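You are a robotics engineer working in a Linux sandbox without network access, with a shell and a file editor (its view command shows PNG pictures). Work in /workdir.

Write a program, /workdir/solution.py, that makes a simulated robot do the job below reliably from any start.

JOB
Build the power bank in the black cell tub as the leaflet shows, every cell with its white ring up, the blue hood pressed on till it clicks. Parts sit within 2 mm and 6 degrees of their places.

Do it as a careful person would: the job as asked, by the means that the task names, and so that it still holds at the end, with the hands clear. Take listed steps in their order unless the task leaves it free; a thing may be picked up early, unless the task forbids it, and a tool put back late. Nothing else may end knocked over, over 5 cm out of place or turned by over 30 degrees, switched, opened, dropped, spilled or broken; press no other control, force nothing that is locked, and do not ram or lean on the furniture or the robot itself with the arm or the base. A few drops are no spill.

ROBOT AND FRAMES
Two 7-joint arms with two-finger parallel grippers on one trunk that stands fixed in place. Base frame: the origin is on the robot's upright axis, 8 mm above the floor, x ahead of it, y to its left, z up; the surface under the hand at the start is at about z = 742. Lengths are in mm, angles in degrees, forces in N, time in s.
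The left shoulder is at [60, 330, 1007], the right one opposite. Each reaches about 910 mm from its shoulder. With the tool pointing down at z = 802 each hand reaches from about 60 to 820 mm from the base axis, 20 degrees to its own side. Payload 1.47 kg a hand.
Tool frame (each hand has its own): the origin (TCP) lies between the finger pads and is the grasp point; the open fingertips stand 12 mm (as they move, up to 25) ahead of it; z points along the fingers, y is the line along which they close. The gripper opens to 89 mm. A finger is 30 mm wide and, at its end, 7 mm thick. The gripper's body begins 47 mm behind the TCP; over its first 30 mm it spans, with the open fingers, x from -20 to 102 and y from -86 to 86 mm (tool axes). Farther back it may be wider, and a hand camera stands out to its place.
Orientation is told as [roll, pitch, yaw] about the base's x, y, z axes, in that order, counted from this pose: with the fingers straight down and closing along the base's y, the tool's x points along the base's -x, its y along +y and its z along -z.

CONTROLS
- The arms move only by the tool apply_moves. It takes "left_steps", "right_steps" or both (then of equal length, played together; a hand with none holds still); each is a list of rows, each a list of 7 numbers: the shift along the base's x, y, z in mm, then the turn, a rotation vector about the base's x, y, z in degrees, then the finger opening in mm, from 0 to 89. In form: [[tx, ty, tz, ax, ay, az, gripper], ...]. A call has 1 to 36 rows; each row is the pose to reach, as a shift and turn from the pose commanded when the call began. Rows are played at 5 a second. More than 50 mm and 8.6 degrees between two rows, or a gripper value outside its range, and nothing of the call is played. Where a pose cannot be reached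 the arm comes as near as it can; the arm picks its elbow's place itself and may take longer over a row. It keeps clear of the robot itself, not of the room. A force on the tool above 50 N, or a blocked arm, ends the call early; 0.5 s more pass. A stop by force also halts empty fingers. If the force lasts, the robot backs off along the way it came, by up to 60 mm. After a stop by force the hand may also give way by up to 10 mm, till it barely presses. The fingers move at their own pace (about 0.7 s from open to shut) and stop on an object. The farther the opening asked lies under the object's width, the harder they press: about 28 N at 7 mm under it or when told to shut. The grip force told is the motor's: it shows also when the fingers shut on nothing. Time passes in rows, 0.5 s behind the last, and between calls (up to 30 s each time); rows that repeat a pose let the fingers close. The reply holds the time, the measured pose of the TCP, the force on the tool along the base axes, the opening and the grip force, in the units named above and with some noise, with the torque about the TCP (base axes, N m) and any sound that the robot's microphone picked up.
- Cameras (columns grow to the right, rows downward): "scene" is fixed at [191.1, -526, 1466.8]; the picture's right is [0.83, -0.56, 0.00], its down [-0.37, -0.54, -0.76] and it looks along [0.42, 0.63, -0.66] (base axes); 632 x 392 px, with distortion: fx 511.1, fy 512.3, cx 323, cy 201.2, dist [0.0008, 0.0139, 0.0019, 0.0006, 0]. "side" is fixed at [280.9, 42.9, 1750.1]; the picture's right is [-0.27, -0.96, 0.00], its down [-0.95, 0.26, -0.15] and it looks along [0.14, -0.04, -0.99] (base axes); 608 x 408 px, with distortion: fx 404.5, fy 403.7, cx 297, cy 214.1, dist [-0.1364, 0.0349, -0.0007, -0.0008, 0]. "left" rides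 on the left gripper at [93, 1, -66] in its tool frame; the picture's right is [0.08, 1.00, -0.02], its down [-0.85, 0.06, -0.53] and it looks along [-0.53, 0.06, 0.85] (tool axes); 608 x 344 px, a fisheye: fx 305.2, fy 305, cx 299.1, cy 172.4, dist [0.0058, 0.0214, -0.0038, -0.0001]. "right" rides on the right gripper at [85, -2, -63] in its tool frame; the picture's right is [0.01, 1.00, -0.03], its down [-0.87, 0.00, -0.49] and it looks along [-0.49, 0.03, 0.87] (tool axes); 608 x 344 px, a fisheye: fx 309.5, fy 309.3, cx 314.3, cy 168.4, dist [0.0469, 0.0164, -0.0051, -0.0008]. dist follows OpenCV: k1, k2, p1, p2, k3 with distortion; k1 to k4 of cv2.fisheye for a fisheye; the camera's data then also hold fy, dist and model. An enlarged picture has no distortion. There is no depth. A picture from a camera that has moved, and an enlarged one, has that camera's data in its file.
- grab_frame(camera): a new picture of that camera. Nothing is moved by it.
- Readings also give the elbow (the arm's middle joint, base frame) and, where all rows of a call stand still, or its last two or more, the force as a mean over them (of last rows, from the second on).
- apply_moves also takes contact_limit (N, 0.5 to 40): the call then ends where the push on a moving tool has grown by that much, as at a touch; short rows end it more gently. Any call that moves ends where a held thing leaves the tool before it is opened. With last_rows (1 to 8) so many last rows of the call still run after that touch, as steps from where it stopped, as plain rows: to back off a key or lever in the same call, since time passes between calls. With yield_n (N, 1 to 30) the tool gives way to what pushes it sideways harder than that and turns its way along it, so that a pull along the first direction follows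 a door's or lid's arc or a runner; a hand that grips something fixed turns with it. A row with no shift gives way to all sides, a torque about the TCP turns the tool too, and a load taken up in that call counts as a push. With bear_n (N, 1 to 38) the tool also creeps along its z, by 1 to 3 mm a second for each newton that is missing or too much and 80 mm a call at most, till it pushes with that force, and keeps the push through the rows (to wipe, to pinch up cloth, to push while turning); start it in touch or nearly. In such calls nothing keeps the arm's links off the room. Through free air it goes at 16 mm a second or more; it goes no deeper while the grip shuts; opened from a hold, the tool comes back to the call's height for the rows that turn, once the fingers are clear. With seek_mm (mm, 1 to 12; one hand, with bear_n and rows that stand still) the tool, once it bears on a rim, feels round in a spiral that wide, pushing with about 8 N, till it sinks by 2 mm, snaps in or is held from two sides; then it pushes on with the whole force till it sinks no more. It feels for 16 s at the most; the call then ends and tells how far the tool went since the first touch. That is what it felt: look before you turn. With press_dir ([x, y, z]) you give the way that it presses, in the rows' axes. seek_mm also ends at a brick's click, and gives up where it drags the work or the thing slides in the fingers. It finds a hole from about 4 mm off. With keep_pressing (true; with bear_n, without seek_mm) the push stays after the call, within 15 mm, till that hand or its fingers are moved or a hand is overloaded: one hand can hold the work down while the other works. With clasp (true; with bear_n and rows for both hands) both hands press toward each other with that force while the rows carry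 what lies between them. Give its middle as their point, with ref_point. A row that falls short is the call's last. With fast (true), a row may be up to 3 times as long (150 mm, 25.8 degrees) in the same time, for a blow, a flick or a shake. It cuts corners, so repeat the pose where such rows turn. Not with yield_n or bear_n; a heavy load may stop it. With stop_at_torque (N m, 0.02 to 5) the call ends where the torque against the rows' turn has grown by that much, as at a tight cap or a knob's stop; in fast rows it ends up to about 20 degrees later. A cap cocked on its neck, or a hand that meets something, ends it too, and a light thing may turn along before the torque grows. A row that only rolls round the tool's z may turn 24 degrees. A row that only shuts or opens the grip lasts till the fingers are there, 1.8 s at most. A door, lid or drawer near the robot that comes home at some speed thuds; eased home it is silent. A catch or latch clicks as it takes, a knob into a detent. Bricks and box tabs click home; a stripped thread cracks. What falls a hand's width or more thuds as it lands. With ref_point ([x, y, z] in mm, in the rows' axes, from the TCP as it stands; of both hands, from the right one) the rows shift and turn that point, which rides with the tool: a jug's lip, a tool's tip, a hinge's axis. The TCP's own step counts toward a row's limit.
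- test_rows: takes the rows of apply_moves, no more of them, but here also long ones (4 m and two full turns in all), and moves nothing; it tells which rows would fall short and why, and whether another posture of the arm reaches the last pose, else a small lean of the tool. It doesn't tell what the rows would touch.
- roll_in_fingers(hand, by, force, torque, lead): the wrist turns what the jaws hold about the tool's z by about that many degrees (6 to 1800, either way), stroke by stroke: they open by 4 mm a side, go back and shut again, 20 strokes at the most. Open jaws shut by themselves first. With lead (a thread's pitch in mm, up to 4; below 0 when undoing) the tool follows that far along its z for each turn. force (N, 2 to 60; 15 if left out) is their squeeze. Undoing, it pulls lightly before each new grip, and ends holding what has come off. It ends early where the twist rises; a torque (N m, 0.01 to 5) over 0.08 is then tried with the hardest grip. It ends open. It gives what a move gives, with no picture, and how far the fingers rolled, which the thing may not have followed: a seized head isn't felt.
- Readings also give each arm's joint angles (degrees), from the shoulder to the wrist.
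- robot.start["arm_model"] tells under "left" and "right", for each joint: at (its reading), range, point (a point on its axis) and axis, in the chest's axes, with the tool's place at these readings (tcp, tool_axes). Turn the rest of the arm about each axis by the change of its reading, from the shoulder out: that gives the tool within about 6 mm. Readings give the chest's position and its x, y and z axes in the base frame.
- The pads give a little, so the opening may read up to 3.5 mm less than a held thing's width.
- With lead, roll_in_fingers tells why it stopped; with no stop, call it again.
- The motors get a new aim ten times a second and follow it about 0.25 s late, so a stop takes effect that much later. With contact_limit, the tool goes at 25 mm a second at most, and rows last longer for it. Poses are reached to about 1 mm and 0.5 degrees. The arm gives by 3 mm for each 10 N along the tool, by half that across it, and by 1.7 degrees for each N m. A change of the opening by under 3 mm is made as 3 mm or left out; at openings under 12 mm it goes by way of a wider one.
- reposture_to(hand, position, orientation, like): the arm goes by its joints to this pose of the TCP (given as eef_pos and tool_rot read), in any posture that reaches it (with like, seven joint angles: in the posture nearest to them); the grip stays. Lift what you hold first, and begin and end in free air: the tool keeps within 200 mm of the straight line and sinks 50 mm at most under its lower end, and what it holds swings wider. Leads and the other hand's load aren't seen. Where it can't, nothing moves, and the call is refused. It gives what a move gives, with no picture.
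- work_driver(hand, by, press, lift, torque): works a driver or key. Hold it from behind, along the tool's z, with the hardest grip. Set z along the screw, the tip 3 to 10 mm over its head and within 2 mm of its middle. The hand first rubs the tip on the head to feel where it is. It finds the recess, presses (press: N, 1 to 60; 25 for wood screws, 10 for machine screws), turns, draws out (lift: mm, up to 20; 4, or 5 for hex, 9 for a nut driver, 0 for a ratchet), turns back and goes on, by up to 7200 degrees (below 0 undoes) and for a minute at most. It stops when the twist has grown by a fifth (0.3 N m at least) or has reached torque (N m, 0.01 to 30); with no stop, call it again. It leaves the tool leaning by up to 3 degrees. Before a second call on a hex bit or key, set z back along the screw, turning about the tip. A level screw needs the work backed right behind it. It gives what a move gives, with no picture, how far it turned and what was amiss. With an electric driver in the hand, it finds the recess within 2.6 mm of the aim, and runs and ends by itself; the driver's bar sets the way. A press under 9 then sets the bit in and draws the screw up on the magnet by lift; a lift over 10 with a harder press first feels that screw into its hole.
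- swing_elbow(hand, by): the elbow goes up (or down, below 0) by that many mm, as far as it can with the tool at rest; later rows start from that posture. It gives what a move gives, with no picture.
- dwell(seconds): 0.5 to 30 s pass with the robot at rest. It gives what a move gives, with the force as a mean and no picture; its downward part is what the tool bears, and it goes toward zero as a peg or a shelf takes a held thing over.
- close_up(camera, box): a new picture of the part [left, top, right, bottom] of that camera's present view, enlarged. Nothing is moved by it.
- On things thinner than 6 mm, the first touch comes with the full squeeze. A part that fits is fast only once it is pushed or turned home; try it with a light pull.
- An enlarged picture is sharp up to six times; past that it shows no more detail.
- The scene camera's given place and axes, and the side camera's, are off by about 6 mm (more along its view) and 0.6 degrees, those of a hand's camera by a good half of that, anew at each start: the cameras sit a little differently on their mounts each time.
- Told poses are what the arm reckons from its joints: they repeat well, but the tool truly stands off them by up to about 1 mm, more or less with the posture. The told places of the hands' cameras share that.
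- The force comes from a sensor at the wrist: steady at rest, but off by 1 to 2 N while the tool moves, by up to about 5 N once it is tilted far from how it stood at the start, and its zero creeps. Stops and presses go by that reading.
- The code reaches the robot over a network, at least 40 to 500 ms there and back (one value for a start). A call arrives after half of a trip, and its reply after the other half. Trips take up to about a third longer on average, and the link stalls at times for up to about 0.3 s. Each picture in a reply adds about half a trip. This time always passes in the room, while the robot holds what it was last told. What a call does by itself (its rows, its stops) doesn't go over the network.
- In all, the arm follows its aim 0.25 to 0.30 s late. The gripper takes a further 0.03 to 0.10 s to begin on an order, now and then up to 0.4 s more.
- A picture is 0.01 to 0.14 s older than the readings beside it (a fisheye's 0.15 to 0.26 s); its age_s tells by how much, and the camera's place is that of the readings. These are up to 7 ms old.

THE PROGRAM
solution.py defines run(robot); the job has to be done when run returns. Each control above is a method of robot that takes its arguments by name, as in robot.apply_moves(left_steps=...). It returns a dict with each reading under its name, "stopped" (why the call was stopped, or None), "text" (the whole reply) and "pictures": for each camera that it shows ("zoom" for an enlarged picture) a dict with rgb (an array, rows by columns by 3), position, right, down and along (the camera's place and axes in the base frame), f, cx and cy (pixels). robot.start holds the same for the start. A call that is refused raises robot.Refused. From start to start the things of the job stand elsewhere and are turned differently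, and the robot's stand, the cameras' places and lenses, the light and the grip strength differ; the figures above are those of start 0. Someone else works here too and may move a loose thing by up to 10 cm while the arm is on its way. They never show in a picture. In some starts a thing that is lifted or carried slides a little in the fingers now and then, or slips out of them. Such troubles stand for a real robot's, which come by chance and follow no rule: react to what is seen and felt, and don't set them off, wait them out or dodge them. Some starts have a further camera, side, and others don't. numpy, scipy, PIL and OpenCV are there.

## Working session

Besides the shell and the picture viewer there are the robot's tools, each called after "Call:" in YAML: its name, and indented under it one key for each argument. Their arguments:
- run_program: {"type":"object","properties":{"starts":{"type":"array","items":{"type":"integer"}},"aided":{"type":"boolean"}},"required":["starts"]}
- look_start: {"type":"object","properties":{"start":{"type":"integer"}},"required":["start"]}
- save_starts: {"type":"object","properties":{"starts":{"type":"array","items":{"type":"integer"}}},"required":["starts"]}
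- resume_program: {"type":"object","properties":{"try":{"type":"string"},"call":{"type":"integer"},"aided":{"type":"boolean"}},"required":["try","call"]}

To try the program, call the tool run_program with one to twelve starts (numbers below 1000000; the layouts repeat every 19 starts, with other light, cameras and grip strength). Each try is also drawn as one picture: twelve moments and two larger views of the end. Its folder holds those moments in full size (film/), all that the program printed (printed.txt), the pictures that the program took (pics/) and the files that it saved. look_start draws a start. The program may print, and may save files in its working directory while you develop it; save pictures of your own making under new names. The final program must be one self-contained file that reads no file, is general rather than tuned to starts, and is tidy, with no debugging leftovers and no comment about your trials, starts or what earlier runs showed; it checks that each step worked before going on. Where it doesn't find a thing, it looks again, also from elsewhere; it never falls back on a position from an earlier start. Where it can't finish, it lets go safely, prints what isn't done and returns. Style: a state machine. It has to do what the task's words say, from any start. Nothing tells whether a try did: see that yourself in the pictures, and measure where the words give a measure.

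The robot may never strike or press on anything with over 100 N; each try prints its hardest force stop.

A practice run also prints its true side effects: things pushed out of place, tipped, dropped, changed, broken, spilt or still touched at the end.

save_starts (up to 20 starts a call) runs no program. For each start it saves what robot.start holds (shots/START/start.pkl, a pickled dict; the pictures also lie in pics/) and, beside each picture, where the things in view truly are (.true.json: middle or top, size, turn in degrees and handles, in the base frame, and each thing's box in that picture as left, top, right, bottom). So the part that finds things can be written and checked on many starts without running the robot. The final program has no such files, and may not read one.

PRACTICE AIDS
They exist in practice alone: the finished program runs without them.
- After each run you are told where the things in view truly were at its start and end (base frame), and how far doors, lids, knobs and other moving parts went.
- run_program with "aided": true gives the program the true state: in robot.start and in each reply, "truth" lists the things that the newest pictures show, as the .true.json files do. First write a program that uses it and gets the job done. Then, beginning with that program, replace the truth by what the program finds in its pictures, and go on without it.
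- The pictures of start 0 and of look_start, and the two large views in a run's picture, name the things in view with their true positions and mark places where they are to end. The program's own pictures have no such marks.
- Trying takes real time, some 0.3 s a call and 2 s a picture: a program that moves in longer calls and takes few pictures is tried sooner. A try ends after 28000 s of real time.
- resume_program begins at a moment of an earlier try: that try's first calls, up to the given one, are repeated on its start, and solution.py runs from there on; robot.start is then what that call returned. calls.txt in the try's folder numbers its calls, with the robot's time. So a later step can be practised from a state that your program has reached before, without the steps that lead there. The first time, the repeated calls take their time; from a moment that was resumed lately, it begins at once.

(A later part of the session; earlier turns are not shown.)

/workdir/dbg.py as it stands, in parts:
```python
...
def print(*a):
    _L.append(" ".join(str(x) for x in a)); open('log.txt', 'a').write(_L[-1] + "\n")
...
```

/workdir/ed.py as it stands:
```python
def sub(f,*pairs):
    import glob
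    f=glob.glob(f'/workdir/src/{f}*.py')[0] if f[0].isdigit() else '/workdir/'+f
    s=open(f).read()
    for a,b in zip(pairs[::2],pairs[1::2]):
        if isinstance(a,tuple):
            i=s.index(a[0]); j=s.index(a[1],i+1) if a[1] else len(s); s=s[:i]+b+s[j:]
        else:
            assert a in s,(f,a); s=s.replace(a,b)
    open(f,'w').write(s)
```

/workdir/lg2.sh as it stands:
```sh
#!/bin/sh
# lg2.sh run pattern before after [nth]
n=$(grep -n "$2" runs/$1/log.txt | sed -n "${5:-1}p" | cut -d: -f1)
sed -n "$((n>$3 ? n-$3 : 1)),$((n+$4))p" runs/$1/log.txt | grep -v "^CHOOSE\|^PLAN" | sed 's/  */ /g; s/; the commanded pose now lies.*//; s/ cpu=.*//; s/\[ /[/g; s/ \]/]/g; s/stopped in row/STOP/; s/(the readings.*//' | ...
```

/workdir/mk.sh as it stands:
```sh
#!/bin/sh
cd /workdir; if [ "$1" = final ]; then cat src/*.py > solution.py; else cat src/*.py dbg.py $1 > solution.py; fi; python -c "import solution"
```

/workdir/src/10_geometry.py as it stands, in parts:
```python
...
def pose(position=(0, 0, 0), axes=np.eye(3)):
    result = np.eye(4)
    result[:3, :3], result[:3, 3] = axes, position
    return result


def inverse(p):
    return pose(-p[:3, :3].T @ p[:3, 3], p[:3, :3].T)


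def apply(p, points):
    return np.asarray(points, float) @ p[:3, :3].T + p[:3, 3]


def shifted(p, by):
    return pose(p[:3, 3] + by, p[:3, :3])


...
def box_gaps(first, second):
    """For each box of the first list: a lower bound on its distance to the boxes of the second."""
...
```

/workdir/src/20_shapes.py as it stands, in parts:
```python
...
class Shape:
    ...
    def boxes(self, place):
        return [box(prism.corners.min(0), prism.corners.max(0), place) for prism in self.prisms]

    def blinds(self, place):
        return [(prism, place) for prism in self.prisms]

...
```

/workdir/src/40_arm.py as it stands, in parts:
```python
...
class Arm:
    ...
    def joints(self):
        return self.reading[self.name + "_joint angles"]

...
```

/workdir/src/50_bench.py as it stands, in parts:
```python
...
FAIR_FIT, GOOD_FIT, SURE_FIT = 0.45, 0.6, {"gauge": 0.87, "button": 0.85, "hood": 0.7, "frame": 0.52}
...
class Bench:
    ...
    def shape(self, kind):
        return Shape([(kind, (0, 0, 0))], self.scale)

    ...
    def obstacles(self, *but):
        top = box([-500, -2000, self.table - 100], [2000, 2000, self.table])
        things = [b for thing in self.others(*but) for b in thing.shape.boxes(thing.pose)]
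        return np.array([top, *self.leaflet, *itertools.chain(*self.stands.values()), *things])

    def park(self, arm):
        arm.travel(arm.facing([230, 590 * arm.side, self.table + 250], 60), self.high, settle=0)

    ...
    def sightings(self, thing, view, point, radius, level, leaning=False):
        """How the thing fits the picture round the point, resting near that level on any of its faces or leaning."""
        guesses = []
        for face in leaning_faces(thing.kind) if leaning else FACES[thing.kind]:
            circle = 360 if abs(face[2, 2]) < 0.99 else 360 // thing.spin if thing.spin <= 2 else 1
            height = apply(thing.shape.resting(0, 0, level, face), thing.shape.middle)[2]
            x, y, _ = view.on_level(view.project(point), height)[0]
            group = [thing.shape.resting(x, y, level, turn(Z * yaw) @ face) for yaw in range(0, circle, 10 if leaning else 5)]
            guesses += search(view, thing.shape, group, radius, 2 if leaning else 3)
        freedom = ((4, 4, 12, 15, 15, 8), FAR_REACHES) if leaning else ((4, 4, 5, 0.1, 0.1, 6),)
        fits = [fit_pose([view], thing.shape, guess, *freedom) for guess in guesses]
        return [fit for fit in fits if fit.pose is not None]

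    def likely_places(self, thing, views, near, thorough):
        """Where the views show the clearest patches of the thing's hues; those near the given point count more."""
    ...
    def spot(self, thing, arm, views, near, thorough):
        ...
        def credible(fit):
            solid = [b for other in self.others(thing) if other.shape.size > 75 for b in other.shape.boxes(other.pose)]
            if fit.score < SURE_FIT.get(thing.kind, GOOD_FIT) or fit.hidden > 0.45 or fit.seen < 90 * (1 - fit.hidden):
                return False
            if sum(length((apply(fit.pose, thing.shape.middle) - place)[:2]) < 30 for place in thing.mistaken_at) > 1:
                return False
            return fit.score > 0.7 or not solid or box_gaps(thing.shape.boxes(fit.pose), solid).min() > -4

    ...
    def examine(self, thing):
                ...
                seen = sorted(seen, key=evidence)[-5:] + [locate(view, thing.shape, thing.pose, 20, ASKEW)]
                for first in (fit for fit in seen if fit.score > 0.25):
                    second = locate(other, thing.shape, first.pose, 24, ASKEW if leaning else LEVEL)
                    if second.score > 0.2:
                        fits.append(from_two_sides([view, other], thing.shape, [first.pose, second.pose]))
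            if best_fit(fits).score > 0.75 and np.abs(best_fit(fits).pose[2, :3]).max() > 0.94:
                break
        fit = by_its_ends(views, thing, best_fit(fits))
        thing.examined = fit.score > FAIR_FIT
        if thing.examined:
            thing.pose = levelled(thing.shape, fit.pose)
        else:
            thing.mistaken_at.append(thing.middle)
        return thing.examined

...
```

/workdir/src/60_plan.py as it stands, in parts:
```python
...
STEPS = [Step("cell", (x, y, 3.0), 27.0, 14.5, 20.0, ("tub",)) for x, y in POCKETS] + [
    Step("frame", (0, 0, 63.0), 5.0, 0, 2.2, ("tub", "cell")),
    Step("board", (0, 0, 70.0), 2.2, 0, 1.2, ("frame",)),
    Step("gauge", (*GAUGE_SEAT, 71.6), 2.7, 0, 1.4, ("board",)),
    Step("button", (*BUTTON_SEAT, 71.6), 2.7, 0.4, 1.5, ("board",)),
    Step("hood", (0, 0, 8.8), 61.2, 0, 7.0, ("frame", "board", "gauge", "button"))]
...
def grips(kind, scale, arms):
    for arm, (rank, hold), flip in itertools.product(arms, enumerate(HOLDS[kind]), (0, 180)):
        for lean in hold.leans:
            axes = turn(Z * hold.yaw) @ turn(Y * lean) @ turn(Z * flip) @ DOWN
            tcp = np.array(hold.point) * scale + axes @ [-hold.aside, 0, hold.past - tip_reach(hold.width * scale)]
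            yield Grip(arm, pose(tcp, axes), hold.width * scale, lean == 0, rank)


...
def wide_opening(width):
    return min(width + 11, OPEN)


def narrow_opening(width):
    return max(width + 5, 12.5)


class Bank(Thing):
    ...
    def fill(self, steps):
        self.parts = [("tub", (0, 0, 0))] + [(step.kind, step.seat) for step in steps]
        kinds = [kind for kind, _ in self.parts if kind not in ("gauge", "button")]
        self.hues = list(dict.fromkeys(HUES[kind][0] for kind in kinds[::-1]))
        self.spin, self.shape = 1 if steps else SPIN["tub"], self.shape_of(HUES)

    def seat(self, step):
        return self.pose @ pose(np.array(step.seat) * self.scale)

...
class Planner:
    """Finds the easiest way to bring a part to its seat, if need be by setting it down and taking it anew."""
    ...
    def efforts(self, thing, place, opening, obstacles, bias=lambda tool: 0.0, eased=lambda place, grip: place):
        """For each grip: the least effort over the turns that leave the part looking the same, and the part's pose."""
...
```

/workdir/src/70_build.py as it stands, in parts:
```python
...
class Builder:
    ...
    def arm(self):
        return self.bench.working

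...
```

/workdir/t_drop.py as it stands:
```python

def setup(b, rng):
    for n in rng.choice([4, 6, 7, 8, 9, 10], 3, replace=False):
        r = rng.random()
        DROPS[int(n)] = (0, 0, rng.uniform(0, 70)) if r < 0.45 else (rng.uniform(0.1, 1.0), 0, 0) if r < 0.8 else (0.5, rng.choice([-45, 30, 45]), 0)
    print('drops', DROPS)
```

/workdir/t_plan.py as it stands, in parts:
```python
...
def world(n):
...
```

Call:
run_program:
  starts: [14,23,24,25,26,27]
  aided: true

```text
start 14: the program ran to its end; ended at 1165 s after 820 calls; force stops 0; side effects: none; picture: runs/031_start14/film.png
truly, at the start (base frame, mm): black cell tub middle [484.0, -5.0, 774.0], turned 17.0 degrees; green round cell middle [346.0, 128.0, 797.0], turned -152.0 degrees; green round cell middle [342.0, 81.0, 797.0], turned 153.0 degrees; green round cell middle [392.0, 125.0, 797.0], turned -157.0 degrees; green round cell middle [389.0, 78.0, 797.0], turned 119.0 degrees; green round cell middle [439.0, 121.0, 797.0], turned 161.0 degrees; green round cell middle [415.0, 60.0, 797.0], turned 1.0 degrees; white contact frame middle [411.0, -246.0, 770.0], turned -59.0 degrees; power board middle [458.0, -208.0, 778.0], turned 128.0 degrees; charge gauge middle [481.0, -155.0, 776.0], turned -43.0 degrees; orange push button middle [518.0, -190.0, 778.0], turned 15.0 degrees; blue hood middle [325.0, -39.0, 783.0], turned -18.0 degrees; grey board rest middle [459.0, -214.0, 766.0], turned -43.0 degrees; leaflet middle [739.0, -139.0, 889.0], turned -81.0 degrees; grey cell rack middle [391.0, 101.0, 769.0], turned -94.0 degrees
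truly, at the end (base frame, mm): black cell tub middle [486.0, -4.0, 774.0], turned 18.0 degrees; green round cell middle [508.0, -7.0, 794.0], turned 74.0 degrees; green round cell middle [489.0, -14.0, 794.0], turned -20.0 degrees; green round cell middle [470.0, -20.0, 794.0], turned 131.0 degrees; green round cell middle [482.0, 6.0, 794.0], turned -38.0 degrees; green round cell middle [502.0, 12.0, 794.0], turned 97.0 degrees; green round cell middle [463.0, -1.0, 794.0], turned -39.0 degrees; white contact frame middle [486.0, -4.0, 825.0], turned -162.0 degrees; power board middle [486.0, -4.0, 833.0], turned 18.0 degrees; charge gauge middle [479.0, -14.0, 833.0], turned -162.0 degrees; orange push button middle [503.0, -5.0, 835.0], turned 31.0 degrees; blue hood middle [486.0, -4.0, 803.0], turned 18.0 degrees
Setback: the frame slipped out of the fingers
Setback: the board slipped out of the fingers
Setback: the hood slipped out of the fingers
The power bank is built.

start 23: the program ran to its end; ended at 1590 s after 932 calls; force stops 0; side effects: none; picture: runs/031_start23/film.png
truly, at the start (base frame, mm): black cell tub middle [467.0, 130.0, 774.0], turned 158.0 degrees; green round cell middle [625.0, 99.0, 798.0], turned 140.0 degrees; green round cell middle [613.0, 51.0, 798.0], turned -107.0 degrees; green round cell middle [672.0, 87.0, 798.0], turned -163.0 degrees; green round cell middle [660.0, 39.0, 798.0], turned 33.0 degrees; green round cell middle [720.0, 75.0, 798.0], turned -162.0 degrees; green round cell middle [708.0, 27.0, 798.0], turned -32.0 degrees; white contact frame middle [403.0, -127.0, 769.0], turned 92.0 degrees; power board middle [459.0, -148.0, 777.0], turned 85.0 degrees; charge gauge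 middle [507.0, -118.0, 775.0], turned -91.0 degrees; orange push button middle [506.0, -166.0, 777.0], turned 65.0 degrees; blue hood middle [654.0, -63.0, 784.0], turned 110.0 degrees; grey board rest middle [452.0, -140.0, 765.0], turned -91.0 degrees; grey cell rack middle [666.0, 63.0, 769.0], turned -104.0 degrees
truly, at the end (base frame, mm): black cell tub middle [467.0, 131.0, 774.0], turned 156.0 degrees; green round cell middle [482.0, 113.0, 795.0], turned -148.0 degrees; green round cell middle [462.0, 122.0, 795.0], turned -35.0 degrees; green round cell middle [443.0, 130.0, 795.0], turned -107.0 degrees; green round cell middle [490.0, 132.0, 795.0], turned 100.0 degrees; green round cell middle [471.0, 141.0, 795.0], turned 128.0 degrees; green round cell middle [452.0, 150.0, 795.0], turned 102.0 degrees; white contact frame middle [467.0, 131.0, 828.0], turned 156.0 degrees; power board middle [466.0, 131.0, 837.0], turned 156.0 degrees; charge gauge middle [479.0, 135.0, 837.0], turned -25.0 degrees; orange push button middle [454.0, 145.0, 839.0], turned 71.0 degrees; blue hood middle [467.0, 131.0, 805.0], turned 156.0 degrees
Setback: the cell slipped out of the fingers
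Setback: the cell isn't where it was
Setback: the frame slipped out of the fingers
Setback: the gauge slipped out of the fingers
Setback: the hood lies another way round
Setback: the hood lies another way round
Setback: the hood lies another way round
Setback: the hood lies another way round
The power bank is built.

start 24: the program ran to its end; ended at 889 s after 610 calls; force stops 0; side effects: pb cell on the floor; picture: runs/031_start24/film.png
truly, at the start (base frame, mm): black cell tub middle [564.0, -116.0, 759.0], turned 177.0 degrees; green round cell middle [341.0, 152.0, 783.0], turned 160.0 degrees; green round cell middle [316.0, 110.0, 783.0], turned 158.0 degrees; green round cell middle [383.0, 128.0, 783.0], turned 67.0 degrees; green round cell middle [359.0, 85.0, 783.0], turned -126.0 degrees; green round cell middle [426.0, 104.0, 783.0], turned -162.0 degrees; green round cell middle [401.0, 61.0, 783.0], turned 138.0 degrees; white contact frame middle [315.0, -35.0, 754.0], turned 96.0 degrees; power board middle [382.0, -58.0, 762.0], turned -96.0 degrees; charge gauge middle [439.0, -38.0, 761.0], turned -96.0 degrees; orange push button middle [433.0, -91.0, 763.0], turned 62.0 degrees; blue hood middle [593.0, 59.0, 768.0], turned -8.0 degrees; grey cell rack middle [371.0, 107.0, 754.0], turned -120.0 degrees; grey board rest middle [376.0, -57.0, 750.0], turned -96.0 degrees; leaflet middle [780.0, 76.0, 882.0], turned -82.0 degrees
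truly, at the end (base frame, mm): black cell tub middle [564.0, -117.0, 759.0], turned 177.0 degrees; green round cell middle [341.0, 152.0, 783.0], turned 161.0 degrees; green round cell middle [977.0, 219.0, 3.0], turned -151.0 degrees; green round cell middle [585.0, -107.0, 780.0], turned -170.0 degrees; green round cell middle [543.0, -126.0, 780.0], turned -110.0 degrees; green round cell middle [563.0, -127.0, 780.0], turned -36.0 degrees; green round cell middle [584.0, -128.0, 780.0], turned 167.0 degrees; white contact frame middle [315.0, -35.0, 754.0], turned 96.0 degrees; power board middle [382.0, -58.0, 762.0], turned -96.0 degrees; charge gauge middle [439.0, -38.0, 761.0], turned -96.0 degrees; orange push button middle [433.0, -91.0, 763.0], turned 62.0 degrees; blue hood middle [593.0, 59.0, 768.0], turned -8.0 degrees
Setback: the cell slipped out of the fingers
Setback: the cell isn't where it was
Setback: no hand can get at the cell
Setback: the cell isn't where it was
Setback: the cell isn't where it was
Setback: no hand can get at the cell
Setback: the cell isn't where it was
Setback: no hand can get at the cell
Not done: cell, cell, frame, board, gauge, button, hood - no hand can get at the cell

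start 25: the program ran to its end; ended at 224 s after 207 calls; force stops 0; side effects: none; picture: runs/031_start25/film.png
truly, at the start (base frame, mm): black cell tub middle [386.0, -47.0, 756.0], turned 22.0 degrees; green round cell middle [489.0, 51.0, 778.0], turned 169.0 degrees; green round cell middle [471.0, 9.0, 779.0], turned -57.0 degrees; green round cell middle [531.0, 33.0, 778.0], turned -90.0 degrees; green round cell middle [513.0, -9.0, 778.0], turned 143.0 degrees; green round cell middle [573.0, 15.0, 778.0], turned -49.0 degrees; green round cell middle [555.0, -27.0, 778.0], turned -17.0 degrees; white contact frame middle [496.0, -159.0, 752.0], turned 106.0 degrees; power board middle [552.0, -153.0, 760.0], turned 101.0 degrees; charge gauge middle [599.0, -125.0, 759.0], turned -84.0 degrees; orange push button middle [603.0, -173.0, 761.0], turned -102.0 degrees; blue hood middle [625.0, 117.0, 765.0], turned 126.0 degrees; grey cell rack middle [522.0, 12.0, 751.0], turned -113.0 degrees; grey board rest middle [547.0, -154.0, 748.0], turned -84.0 degrees
truly, at the end (base frame, mm): black cell tub middle [386.0, -47.0, 756.0], turned 22.0 degrees; green round cell middle [489.0, 51.0, 779.0], turned 169.0 degrees; green round cell middle [471.0, 9.0, 779.0], turned -57.0 degrees; green round cell middle [531.0, 33.0, 778.0], turned -90.0 degrees; green round cell middle [513.0, -9.0, 778.0], turned 143.0 degrees; green round cell middle [573.0, 15.0, 778.0], turned -49.0 degrees; green round cell middle [555.0, -27.0, 778.0], turned -17.0 degrees; white contact frame middle [496.0, -159.0, 752.0], turned 106.0 degrees; power board middle [552.0, -153.0, 760.0], turned 101.0 degrees; charge gauge middle [599.0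, -125.0, 759.0], turned -84.0 degrees; orange push button middle [603.0, -173.0, 761.0], turned -102.0 degrees; blue hood middle [625.0, 117.0, 765.0], turned 126.0 degrees
Not done: cell, cell, cell, cell, cell, cell, frame, board, gauge, button, hood - not found: button

start 26: the program ran to its end; ended at 333 s after 229 calls; force stops 0; side effects: none; picture: runs/031_start26/film.png
truly, at the start (base frame, mm): black cell tub middle [369.0, 118.0, 769.0], turned 128.0 degrees; green round cell middle [495.0, 140.0, 791.0], turned 87.0 degrees; green round cell middle [472.0, 101.0, 791.0], turned -77.0 degrees; green round cell middle [534.0, 117.0, 791.0], turned 45.0 degrees; green round cell middle [511.0, 78.0, 791.0], turned -150.0 degrees; green round cell middle [572.0, 94.0, 791.0], turned 173.0 degrees; green round cell middle [549.0, 55.0, 791.0], turned 168.0 degrees; white contact frame middle [407.0, -93.0, 764.0], turned -76.0 degrees; power board middle [471.0, -101.0, 772.0], turned -97.0 degrees; charge gauge middle [528.0, -84.0, 770.0], turned -97.0 degrees; orange push button middle [523.0, -132.0, 773.0], turned -130.0 degrees; blue hood middle [485.0, -226.0, 777.0], turned -64.0 degrees; grey board rest middle [464.0, -100.0, 761.0], turned -97.0 degrees; grey cell rack middle [522.0, 98.0, 764.0], turned -121.0 degrees; leaflet middle [784.0, 1.0, 889.0], turned -94.0 degrees
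truly, at the end (base frame, mm): black cell tub middle [369.0, 118.0, 769.0], turned 128.0 degrees; green round cell middle [495.0, 140.0, 791.0], turned 87.0 degrees; green round cell middle [472.0, 101.0, 791.0], turned -77.0 degrees; green round cell middle [534.0, 117.0, 791.0], turned 45.0 degrees; green round cell middle [511.0, 78.0, 791.0], turned -150.0 degrees; green round cell middle [572.0, 94.0, 791.0], turned 173.0 degrees; green round cell middle [549.0, 55.0, 791.0], turned 168.0 degrees; white contact frame middle [407.0, -93.0, 764.0], turned -76.0 degrees; power board middle [471.0, -101.0, 772.0], turned -97.0 degrees; charge gauge middle [528.0, -84.0, 770.0], turned -97.0 degrees; orange push button middle [523.0, -132.0, 773.0], turned -130.0 degrees; blue hood middle [485.0, -226.0, 777.0], turned -64.0 degrees
Not done: cell, cell, cell, cell, cell, cell, frame, board, gauge, button, hood - not found: button

start 27: the program ran to its end; ended at 269 s after 190 calls; force stops 0; side effects: none; picture: runs/031_start27/film.png
truly, at the start (base frame, mm): black cell tub middle [387.0, 32.0, 762.0], turned -152.0 degrees; green round cell middle [319.0, 196.0, 784.0], turned 127.0 degrees; green round cell middle [327.0, 150.0, 784.0], turned 153.0 degrees; green round cell middle [365.0, 203.0, 784.0], turned 124.0 degrees; green round cell middle [372.0, 158.0, 784.0], turned -38.0 degrees; green round cell middle [410.0, 211.0, 784.0], turned 123.0 degrees; green round cell middle [417.0, 166.0, 784.0], turned -163.0 degrees; white contact frame middle [387.0, -133.0, 758.0], turned 140.0 degrees; power board middle [438.0, -96.0, 766.0], turned 167.0 degrees; charge gauge middle [448.0, -53.0, 765.0], turned -44.0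 degrees; orange push button middle [485.0, -88.0, 767.0], turned 141.0 degrees; blue hood middle [504.0, 56.0, 771.0], turned -73.0 degrees; grey cell rack middle [368.0, 181.0, 757.0], turned -80.0 degrees; grey board rest middle [426.0, -111.0, 754.0], turned -44.0 degrees; leaflet middle [762.0, 53.0, 874.0], turned -96.0 degrees
truly, at the end (base frame, mm): black cell tub middle [387.0, 32.0, 762.0], turned -152.0 degrees; green round cell middle [319.0, 196.0, 784.0], turned 127.0 degrees; green round cell middle [327.0, 150.0, 784.0], turned 153.0 degrees; green round cell middle [365.0, 203.0, 784.0], turned 124.0 degrees; green round cell middle [372.0, 158.0, 784.0], turned -38.0 degrees; green round cell middle [410.0, 211.0, 784.0], turned 123.0 degrees; green round cell middle [417.0, 166.0, 784.0], turned -163.0 degrees; white contact frame middle [387.0, -133.0, 758.0], turned 140.0 degrees; power board middle [438.0, -96.0, 766.0], turned 167.0 degrees; charge gauge middle [448.0, -53.0, 765.0], turned -44.0 degrees; orange push button middle [485.0, -88.0, 767.0], turned 141.0 degrees; blue hood middle [504.0, 56.0, 771.0], turned -73.0 degrees; grey parts rest middle [567.0, -528.0, 754.0], turned -91.0 degrees
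Not done: cell, cell, cell, cell, cell, cell, frame, board, gauge, button, hood - not found: button
```

```bash
cd /workdir; python rs.py 031; grep -h SHORT runs/031*/log.txt | sed 's/(1 is at the shoulder)//; s/  */ /g' | cut -c1-270| head -4
```

```text
start14 SLID ce+0.4 ce+0.1 + ce-1.3 ce-1.3 ce-1.3 + ce-0.9 DROP <frame slipped ou> ~0.3 fr-0.3 DROP <board slipped ou> ~0.4 bo+0.5 PINCH down + ~0.5 ga+2.2 ~0.1 bu-0.5 t90 down DROP <hood slipped out> ++ ho-0.2 snap | The power bank is built.
start23 ce-0.9(2.3) ce-0.6 ce-1.2 ce+0.5 down DROP <cell slipped out> t90 down t90 <cell isn't where> t90 down t90 down ce+0.7 down ce-0.5 DROP <frame slipped ou> ~0.0 fr+0.1 ~0.3 bo+0.8 DROP <gauge slipped ou> PINCH down ~0.5 ga+0.6 ~0.2 bu-0.4 t90 <hood lies anothe> <hood lies anothe> down t90 <hood lies anothe> <hood lies anothe> down ++ ho+0.0 snap | The power bank is built.
start24 ce-0.3 ce+0.5 ce-0.5 ce-1.2 DROP <cell slipped out> <cell isn't where> <no hand can get > <cell isn't where> <cell isn't where> <no hand can get > PINCH <cell isn't where> <no hand can get > | Not done: cell, cell, frame, board, gauge, button, hood - no hand can get at the cell
start25 | Not done: cell, cell, cell, cell, cell, cell, frame, board, gauge, button, hood - not foun
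start26 | Not done: cell, cell, cell, cell, cell, cell, frame, board, gauge, button, hood - not foun
start27 | Not done: cell, cell, cell, cell, cell, cell, frame, board, gauge, button, hood - not foun
```

```bash
cd /workdir && sed -i 's/fit.seen < 90 \* (1 - fit.hidden)/fit.seen < min(90, 2 * thing.shape.size) * (1 - fit.hidden)/' src/50_bench.py; grep "rec button" runs/031_start25/log.txt | head -3; W=200 ./lg2.sh 031_start14 " rough " 10 8 1; W=200 ./lg2.sh 031_start23 " rough " 3 0 1; W=200 ./lg2.sh 031_start23 "another way" 13 14 1;  W=200 ./lg2.sh 031_start23 "SET_DOWN cell" 10 0 1 | head -2; W=150 ./lg2.sh 031_start23 "cell isn't" 9 3 1
```

```text
   v11 rec button[ 607. -175.] 0.97 69
   v12 rec button[ 217. -336.] 0.43 74
   v13 rec button[ 290. -371.] 0.51 69
EXAMINE gauge right t=729
 v125 exa 0.98 895
 v126 exa 0.98 895
 hyp 0.98 895 [481. -156. 776.] [0.01 -0. 1.]
 hyp 0.98 894 [481. -156. 776.] [0. -0. 1.]
 hyp 0.98 894 [481. -156. 776.] [0. -0. 1.]
 hyp 0.98 894 [481. -156. 776.] [0. -0. 1.]
 EXAMINED [480.75 -155.69 776.22] axis [0. -0. 1.] true-est [0.3 0.7 -0.2] tilt 0
 left w11 rough final False [481. -156. 799.] lean [0. -0.] yaw 135 strain 0.0 [555. -90. 785.] lean [0. -0.] yaw 135 strain 0.0
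APPROACH gauge left t=669
 v127 loc 1.00 476 [0.11 0.1 1.39] [0.01 0.02 0.07]
 v128 loc 1.00 363 [0.02 -0.54 -0.08] [-0. -0. -0.01]
 joint 0.79 [480.73 -155.49 773.23] axis [0. -0. 1.] yaw 136.86
GRASP gauge left t=756
 mv [-0.34 -0.11 -0.12] [-0. 0.28 -0.07] F [-0.3 0.2 0.1] w 22.3 
 mv [-0.24 -0.31 0.18] [-0. 0.28 -0.07] F [-0.2 0.1 0.] w 22.3 4 
 mv [-0.11 -0.28 0.27] [-0. 0.25 -0.06] F [-0.3 0.2 0.1] w 10.8 
 hyp 1.00 322 [528. 76. 763.] [0. 0. -1.]
 EXAMINED [527.64 76. 762.81] axis [-0. -0. 1.] true-est [0.4 1. 0.2] tilt 0
 right w25 rough final False [528. 76. 786.] lean [0. -0.] yaw 120 strain 0.0 [630. -210. 786.] lean [0. 0.] yaw -150 strain 0.0
 v149 exa 0.90 442
 v150 exa 0.90 442
 hyp 0.90 442 [654. -63. 783.] [0.94 0.35 -0.]
 hyp 0.90 442 [654. -63. 783.] [0.94 0.35 0.]
 hyp 0.90 442 [654. -63. 783.] [0.94 0.35 0.]
 hyp 0.72 418 [654. -63. 783.] [-0.94 -0.35 0.]
 EXAMINED [653.74 -63.35 783.04] axis [0.94 0.35 0.] true-est [0.3 0.4 1.] tilt 90
 right w70 final False [656. -62. 801.] lean [-0. 0.] yaw -160 strain 0.1 [630. -147. 802.] lean [-0. -0.] yaw -90 strain 0.0
APPROACH hood right t=1270
 v151 loc 0.71 177 [-0.97 -0.4 0.04] [-0.01 -0. 0.1]
 v152 loc 0.64 261 [0.97 0.38 0.29] [-0.02 0.05 -0.45]
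 joint 0.55 [616.63 -77.1 781.57] axis [0.94 0.34 -0.] yaw 110.03
Setback: the hood lies another way round
 right w70 final False [655. -63. 801.] lean [0. -0.] yaw -160 strain 0.0 [407. -14. 802.] lean [-0. -0.] yaw -150 strain 0.1
APPROACH hood right t=1310
 v153 loc 0.72 178 [0. -0.21 0.05] [-0. -0. 0.54]
 v154 loc 0.49 259 [0.51 0.31 0.09] [-0.01 0. -0.38]
 joint 0.53 [617.18 -76.53 782.92] axis [0.94 0.34 0.] yaw -70.09
Setback: the hood lies another way round
 right w70 final False [655. -63. 800.] lean [-0. 0.] yaw -160 strain 0.0 [407. -14. 802.] lean [-0. -0.] yaw -150 strain 0.1
APPROACH hood right t=1322
 v155 loc 0.72 178 [0.55 -0.24 1.06] [-0. -0. 0.13]
 v156 loc 0.65 261 [0.62 0.82 0.46] [-0.02 0.05 -0.42]
 joint 0.63 [616.9 -77.09 781.82] axis [0.94 0.35 -0.] yaw 110.20
GRASP hood right t=1333
 left w19 final False [720. 95. 833.] lean [-45. 0.] yaw -90 strain 0.2 [423. -5. 827.] lean [-22. 39.] yaw -150 strain 0.0
APPROACH cell left t=405
 hyp 0.91 323 [404. -12. 768.] [0.86 0.52 0.]
 hyp 0.84 320 [402. -13. 762.] [0.85 0.51 0.07]
 hyp 0.82 310 [404. -12. 768.] [-0.86 -0.52 -0.]
 EXAMINED [403.84 -11.71 767.61] axis [0.86 0.52 0.] true-est [0.2 -0.3 0.4] tilt 90
 left w19 final False [428. 3. 793.] lean [-16. 26.] yaw -149 strain 0.0 [568. 7. 821.] lean [-52. 30.] yaw 60 strain 0.1
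APPROACH cell left t=560
 v63 loc 0.95 186 [-0.72 -0.54 -0.54] [0.02 -0.03 0.03]
 v64 loc 0.05 157 [28.92 5.78 -2.97] [0. 0. 2.37]
Setback: the cell isn't where it was
AUDIT cell left t=580
 done [0, 1, 2, 3] lost ['cell']
SEARCH cell left t=585
```

```bash
cd /workdir && grep "scale\|rec " runs/031_start14/log.txt | cut -c1-80 | head -30; grep -A12 "DROPPED gauge" runs/031_start23/log.txt | cut -c1-120; grep "scale\|rec " runs/031_start23/log.txt | cut -c1-80 | head -9
```

```text
   v2 rec hood[332. -35.] 1.00 164
   v3 rec tub[487.  -5.] 0.73 454
   v4 rec frame[ 506. -217.] 0.26 298
   v5 rec frame[443.  24.] 0.01 160
   v6 rec frame[ 430. -268.] 0.90 300
   v7 rec board[ 462. -206.] 0.97 451
   v8 rec button[ 520. -192.] 0.99 80
   v9 rec button[ 178. -438.] 0.44 68
   v10 rec gauge[ 484. -157.] 1.00 409
   v11 rec button[ 520. -192.] 1.00 71
   v12 rec button[ 520. -193.] 1.00 65
   v13 rec button[ 520. -193.] 1.00 68
   v14 rec button[ 520. -193.] 0.84 61
   v16 rec button[ 518. -191.] 1.00 82
   v17 rec button[ 518. -191.] 1.00 85
   v18 rec button[ 518. -191.] 1.00 90
  scale 0.9711 table 758.5 [('left', array([-0.63,  0.58, -1.88])), ('right', ar
   v67 rec frame[ 425. -268.] 0.94 300
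   v69 rec button[ 519. -192.] 1.00 80
   v70 rec button[ 178. -438.] 0.45 67
   v71 rec button[ 520. -192.] 1.00 71
   v72 rec button[ 520. -192.] 1.00 74
   v73 rec button[ 520. -192.] 0.77 66
   v75 rec button[ 519. -193.] 0.98 66
   v76 rec button[ 519. -193.] 1.00 69
   v77 rec button[ 519. -193.] 0.89 61
   v79 rec button[ 518. -191.] 1.00 82
   v80 rec button[ 518. -191.] 1.00 85
   v81 rec button[ 518. -191.] 1.00 90
   v95 rec board[ 455. -281.] 0.95 446
DROPPED gauge [499.  97. 894.] 0
Setback: the gauge slipped out of the fingers
RECOVER gauge left t=1056 cpu=124 [ 53.  10. -26.]
AUDIT gauge left t=1059 cpu=124 [ 53.   8. -26.]
  done [0, 1, 2, 3, 4, 5, 6, 7] lost ['gauge']
SEARCH gauge left t=1062 cpu=125 [ 57. -16. -24.]
   v125 rec gauge[524.  76.] 1.00 406
  done [0, 1, 2, 3, 4, 5, 6, 7] lost []
PLAN gauge left t=1071 cpu=126 [ 74.  -5. -40.]
EXAMINE gauge left t=1071 cpu=126 [ 74.  -5. -40.]
   v126 exa 1.00 914
   v127 exa 1.00 914
    hyp 1.00 322 [528.  76. 763.] [ 0.  0. -1.]
   v1 rec hood[627. -49.] 0.79 135
   v2 rec hood[801. -11.] 0.42 127
   v3 rec tub[471. 125.] 0.81 465
   v4 rec frame[551. 239.] 0.28 251
   v5 rec frame[641.  10.] 0.26 199
   v6 rec frame[315.  58.] 0.33 312
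   v7 rec frame[640.  71.] 0.27 232
   v8 rec frame[696. -46.] 0.39 134
   v9 rec board[ 462. -152.] 0.96 472
```

```bash
cd /workdir && cat > b.py <<'E'
from t_plan import *
b,bank=world(14); b.things=[t for t in b.things if t.kind not in('cell','frame','board')]; bank.fill(STEPS[:8]); pl=Planner(b)
th=[t for t in b.things if t.kind=='gauge'][0]; print(b.table,th.pose[:3,3])
for dz in (-1,0,1):
    ob=b.obstacles(th); P=shifted(th.pose,dz*Z)
    print('take',pl.efforts(th,P,wide_opening,ob)[0])
g=pl.grips['gauge'][0]; t=P@g.tool; print(box_gaps(g.arm.boxes(t,wide_opening(g.width)),ob))
P=bank.seat(STEPS[8]); print('seat',pl.efforts(th,P,narrow_opening,ob)[0]);t=P@g.tool; print(box_gaps(g.arm.boxes(t,narrow_opening(g.width)),ob))
E
python b.py; grep -B3 -A1 " rough " runs/031_start14/log.txt | cut -c1-100;  grep -B3 -A1 " rough " runs/031_start23/log.txt | cut -c1-100; grep -n "gone\|^EXAMINE\|rec hood" runs/031_start14/log.txt | cut -c1-70
```

```text
758.7248578944832 [ 481. -155.  772.]
take [0.97 0.96  inf  inf  inf  inf  inf  inf 1.04 1.05  inf  inf  inf  inf  inf  inf]
take [0.86 0.85  inf  inf  inf  inf  inf  inf 0.92 0.94  inf  inf  inf  inf  inf  inf]
take [0.77 0.77  inf  inf  inf  inf  inf  inf 0.83 0.85  inf  inf  inf  inf  inf  inf]
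[  5.67   5.67  14.68  23.65  37.11  61.06  54.98 112.83  73.73  96.73]
seat [1.54 2.    inf  inf  inf  inf  inf  inf 1.62 1.58  inf  inf  inf  inf  inf  inf]
[  0.43   0.99  11.32  11.32  38.32  65.26  95.26 168.26  71.36  98.26]
    hyp 0.98 894 [ 481. -156.  776.] [ 0. -0.  1.]
  EXAMINED [ 480.75 -155.69  776.22] axis [ 0. -0.  1.] true-est [ 0.3  0.7 -0.2] tilt 0
PLAN gauge right t=737 cpu=72 [16.  8.  3.]
   left w11 rough final False [ 481. -156.  799.] lean [ 0. -0.] yaw 135 strain 0.0 [555. -90. 785.]
APPROACH gauge left t=669 cpu=74 [-49. -33.  -6.]
    hyp 1.00 322 [528.  76. 763.] [ 0.  0. -1.]
  EXAMINED [527.64  76.   762.81] axis [-0. -0.  1.] true-est [0.4 1.  0.2] tilt 0
PLAN gauge left t=1085 cpu=129 [ 65.  28. -41.]
   right w25 rough final False [528.  76. 786.] lean [ 0. -0.] yaw 120 strain 0.0 [ 630. -210.  786.
APPROACH gauge right t=185 cpu=131 [-28. -36. -23.]
7:   v2 rec hood[332. -35.] 1.00 164
212:EXAMINE frame right t=434 cpu=26 [35. 22.  7.]
239:   v68 gone 0.30 86 [-4.    1.98 -0.38] [-0.   -0.   -4.01]
255:EXAMINE frame right t=522 cpu=39 [11.  9. 10.]
294:EXAMINE board right t=583 cpu=45 [33. 21. 12.]
321:   v96 gone 0.31 88 [-4.56  2.48 -0.35] [-0.   -0.    4.86]
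343:EXAMINE board right t=674 cpu=62 [26.  9. -7.]
381:EXAMINE gauge right t=729 cpu=69 [28.  8. 13.]
411:EXAMINE gauge left t=779 cpu=75 [-120.  -50.  150.]
457:EXAMINE button left t=853 cpu=80 [-110.  -10.  145.]
495:EXAMINE hood right t=910 cpu=85 [-13.  14.  53.]
525:EXAMINE hood left t=978 cpu=97 [-77. -66. 115.]
551:   v158 rec hood[560. -85.] 0.89 248
554:EXAMINE hood left t=1048 cpu=105 [-104.    5.  138.]
```

```bash
cd /workdir && python - <<'E'
from ed import sub
sub('50',"other.score - 0.03 * (other is not fit)","other.score - (0.03 if thing.kind == \"cell\" else 0.1) * (other is not fit)")
sub('40',"if abs(self.joints[2]) > 32 and abs(self.joints[1]) > 15:","if 32 < abs(self.joints[2]) < 148 and abs(self.joints[1]) > 15:")
E
sed -n '/DROPPED cell/,/RESULT/p' runs/031_start23/log.txt | grep "final\|EXAMINED\|Setback\|hold \[" | sed 's/  */ /g' | cut -c1-170; sed -n '/DROPPED cell/,$p' runs/031_start24/log.txt | grep "final\|EXAMINED\|Setback" | sed 's/  */ /g' | cut -c1-170
```

```text
Setback: the cell slipped out of the fingers
 EXAMINED [470.17 57.95 767.45] axis [0.91 0.41 0.01] true-est [-0.2 0.1 1.6] tilt 90
 left w19 final False [444. 46. 792.] lean [ 13. -28.] yaw 24 strain 0.2 [381. -29. 794.] lean [ 15. -26.] yaw 30 strain 0.0
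 hold [0.4 0.4 0.3] [0. 0.1 0. ] tilt 90 true-est [ 0.3 -0.1 1.2] tilt 90
 EXAMINED [403.84 -11.71 767.61] axis [0.86 0.52 0. ] true-est [ 0.2 -0.3 0.4] tilt 90
 left w19 final False [428. 3. 793.] lean [-16. 26.] yaw -149 strain 0.0 [568. 7. 821.] lean [-52. 30.] yaw 60 strain 0.1
Setback: the cell isn't where it was
 EXAMINED [499.05 23.92 767.16] axis [ 0.98 0.18 -0. ] true-est [0.9 0.1 1.8] tilt 90
 left w19 final False [527. 29. 789.] lean [-0. 0.] yaw -170 strain 0.0 [433. -15. 791.] lean [-0. -0.] yaw 180 strain 0.1
 hold [-0. 0.3 0.1] [-0. 0.2 -0.1] tilt 90 true-est [-0.2 0.5 1.7] tilt 90
 EXAMINED [404.63 -12.43 767.71] axis [ 1. -0. 0.01] true-est [0.4 0.4 0.3] tilt 90
 left w19 final False [433. -12. 793.] lean [ 0. 30.] yaw 180 strain 0.0 [568. 7. 821.] lean [-52. 30.] yaw 60 strain 0.1
 hold [0.4 0.1 0.2] [0.1 0.3 0.4] tilt 1 true-est [ 0.6 0.5 -0.3] tilt 1
 EXAMINED [555.67 -14.74 790.81] axis [0. 0. 1.] true-est [ 0.3 -0.3 1.2] tilt 0
 left w19 final True [556. -15. 836.] lean [-0. 0.] yaw 178 strain 0.0 [470. 138. 854.] lean [0. 0.] yaw -84 strain 0.0
 hold [0.4 0.4 0.2] [-0.1 0.1 -0. ] tilt 0 true-est [-0.5 0.6 2. ] tilt 0
Setback: the cell slipped out of the fingers
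Setback: the cell isn't where it was
 EXAMINED [ 585.07 -105.52 779. ] axis [ 0. 0. -1.] true-est [-0.1 -1.5 1. ] tilt 0
Setback: no hand can get at the cell
Setback: the cell isn't where it was
Setback: the cell isn't where it was
 EXAMINED [ 554.74 -128.66 781.04] axis [-0.29 -0.06 -0.96] true-est [ 8.3 1.7 -1. ] tilt 0
Setback: no hand can get at the cell
 EXAMINED [ 557.34 -126.23 781.1 ] axis [ 0.99 -0.04 0.13] true-est [ 5.7 -0.8 -1.1] tilt 0
 right w19 rough final False [ 514. -122. 802.] lean [-0. -0.] yaw -15 strain 0.2 [499. 85. 779.] lean [ 7. -0.] yaw -105 strain 0.1
Setback: the cell isn't where it was
 EXAMINED [ 552.63 -128.91 781.53] axis [0.31 0.05 0.95] true-est [-9.6 2.9 -1.5] tilt 0
Setback: no hand can get at the cell
```

```bash
cd /workdir && python - <<'E'
from ed import sub
sub('50','''    def park(self, arm):''','''    def another_cell(self, thing, place):
        """Tells whether a cell that seems to be in that place is one that is known already."""
        middle = apply(place, thing.shape.middle)
        return thing.kind == "cell" and any((prism.normals @ apply(inverse(where), middle) < prism.offsets + 5).all()
                                            for prism, where in self.blinds(thing) if prism.hue == "green")

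    def park(self, arm):''','''        return [fit for fit in fits if fit.pose is not None]

    def likely''','''        return [fit for fit in fits if fit.pose is not None and not self.another_cell(thing, fit.pose)]

    def likely''',"thing.examined = fit.score > FAIR_FIT\n","thing.examined = fit.score > FAIR_FIT and not self.another_cell(thing, fit.pose)\n")
E
./mk.sh t_drop.py
```

```text
(no output)
```

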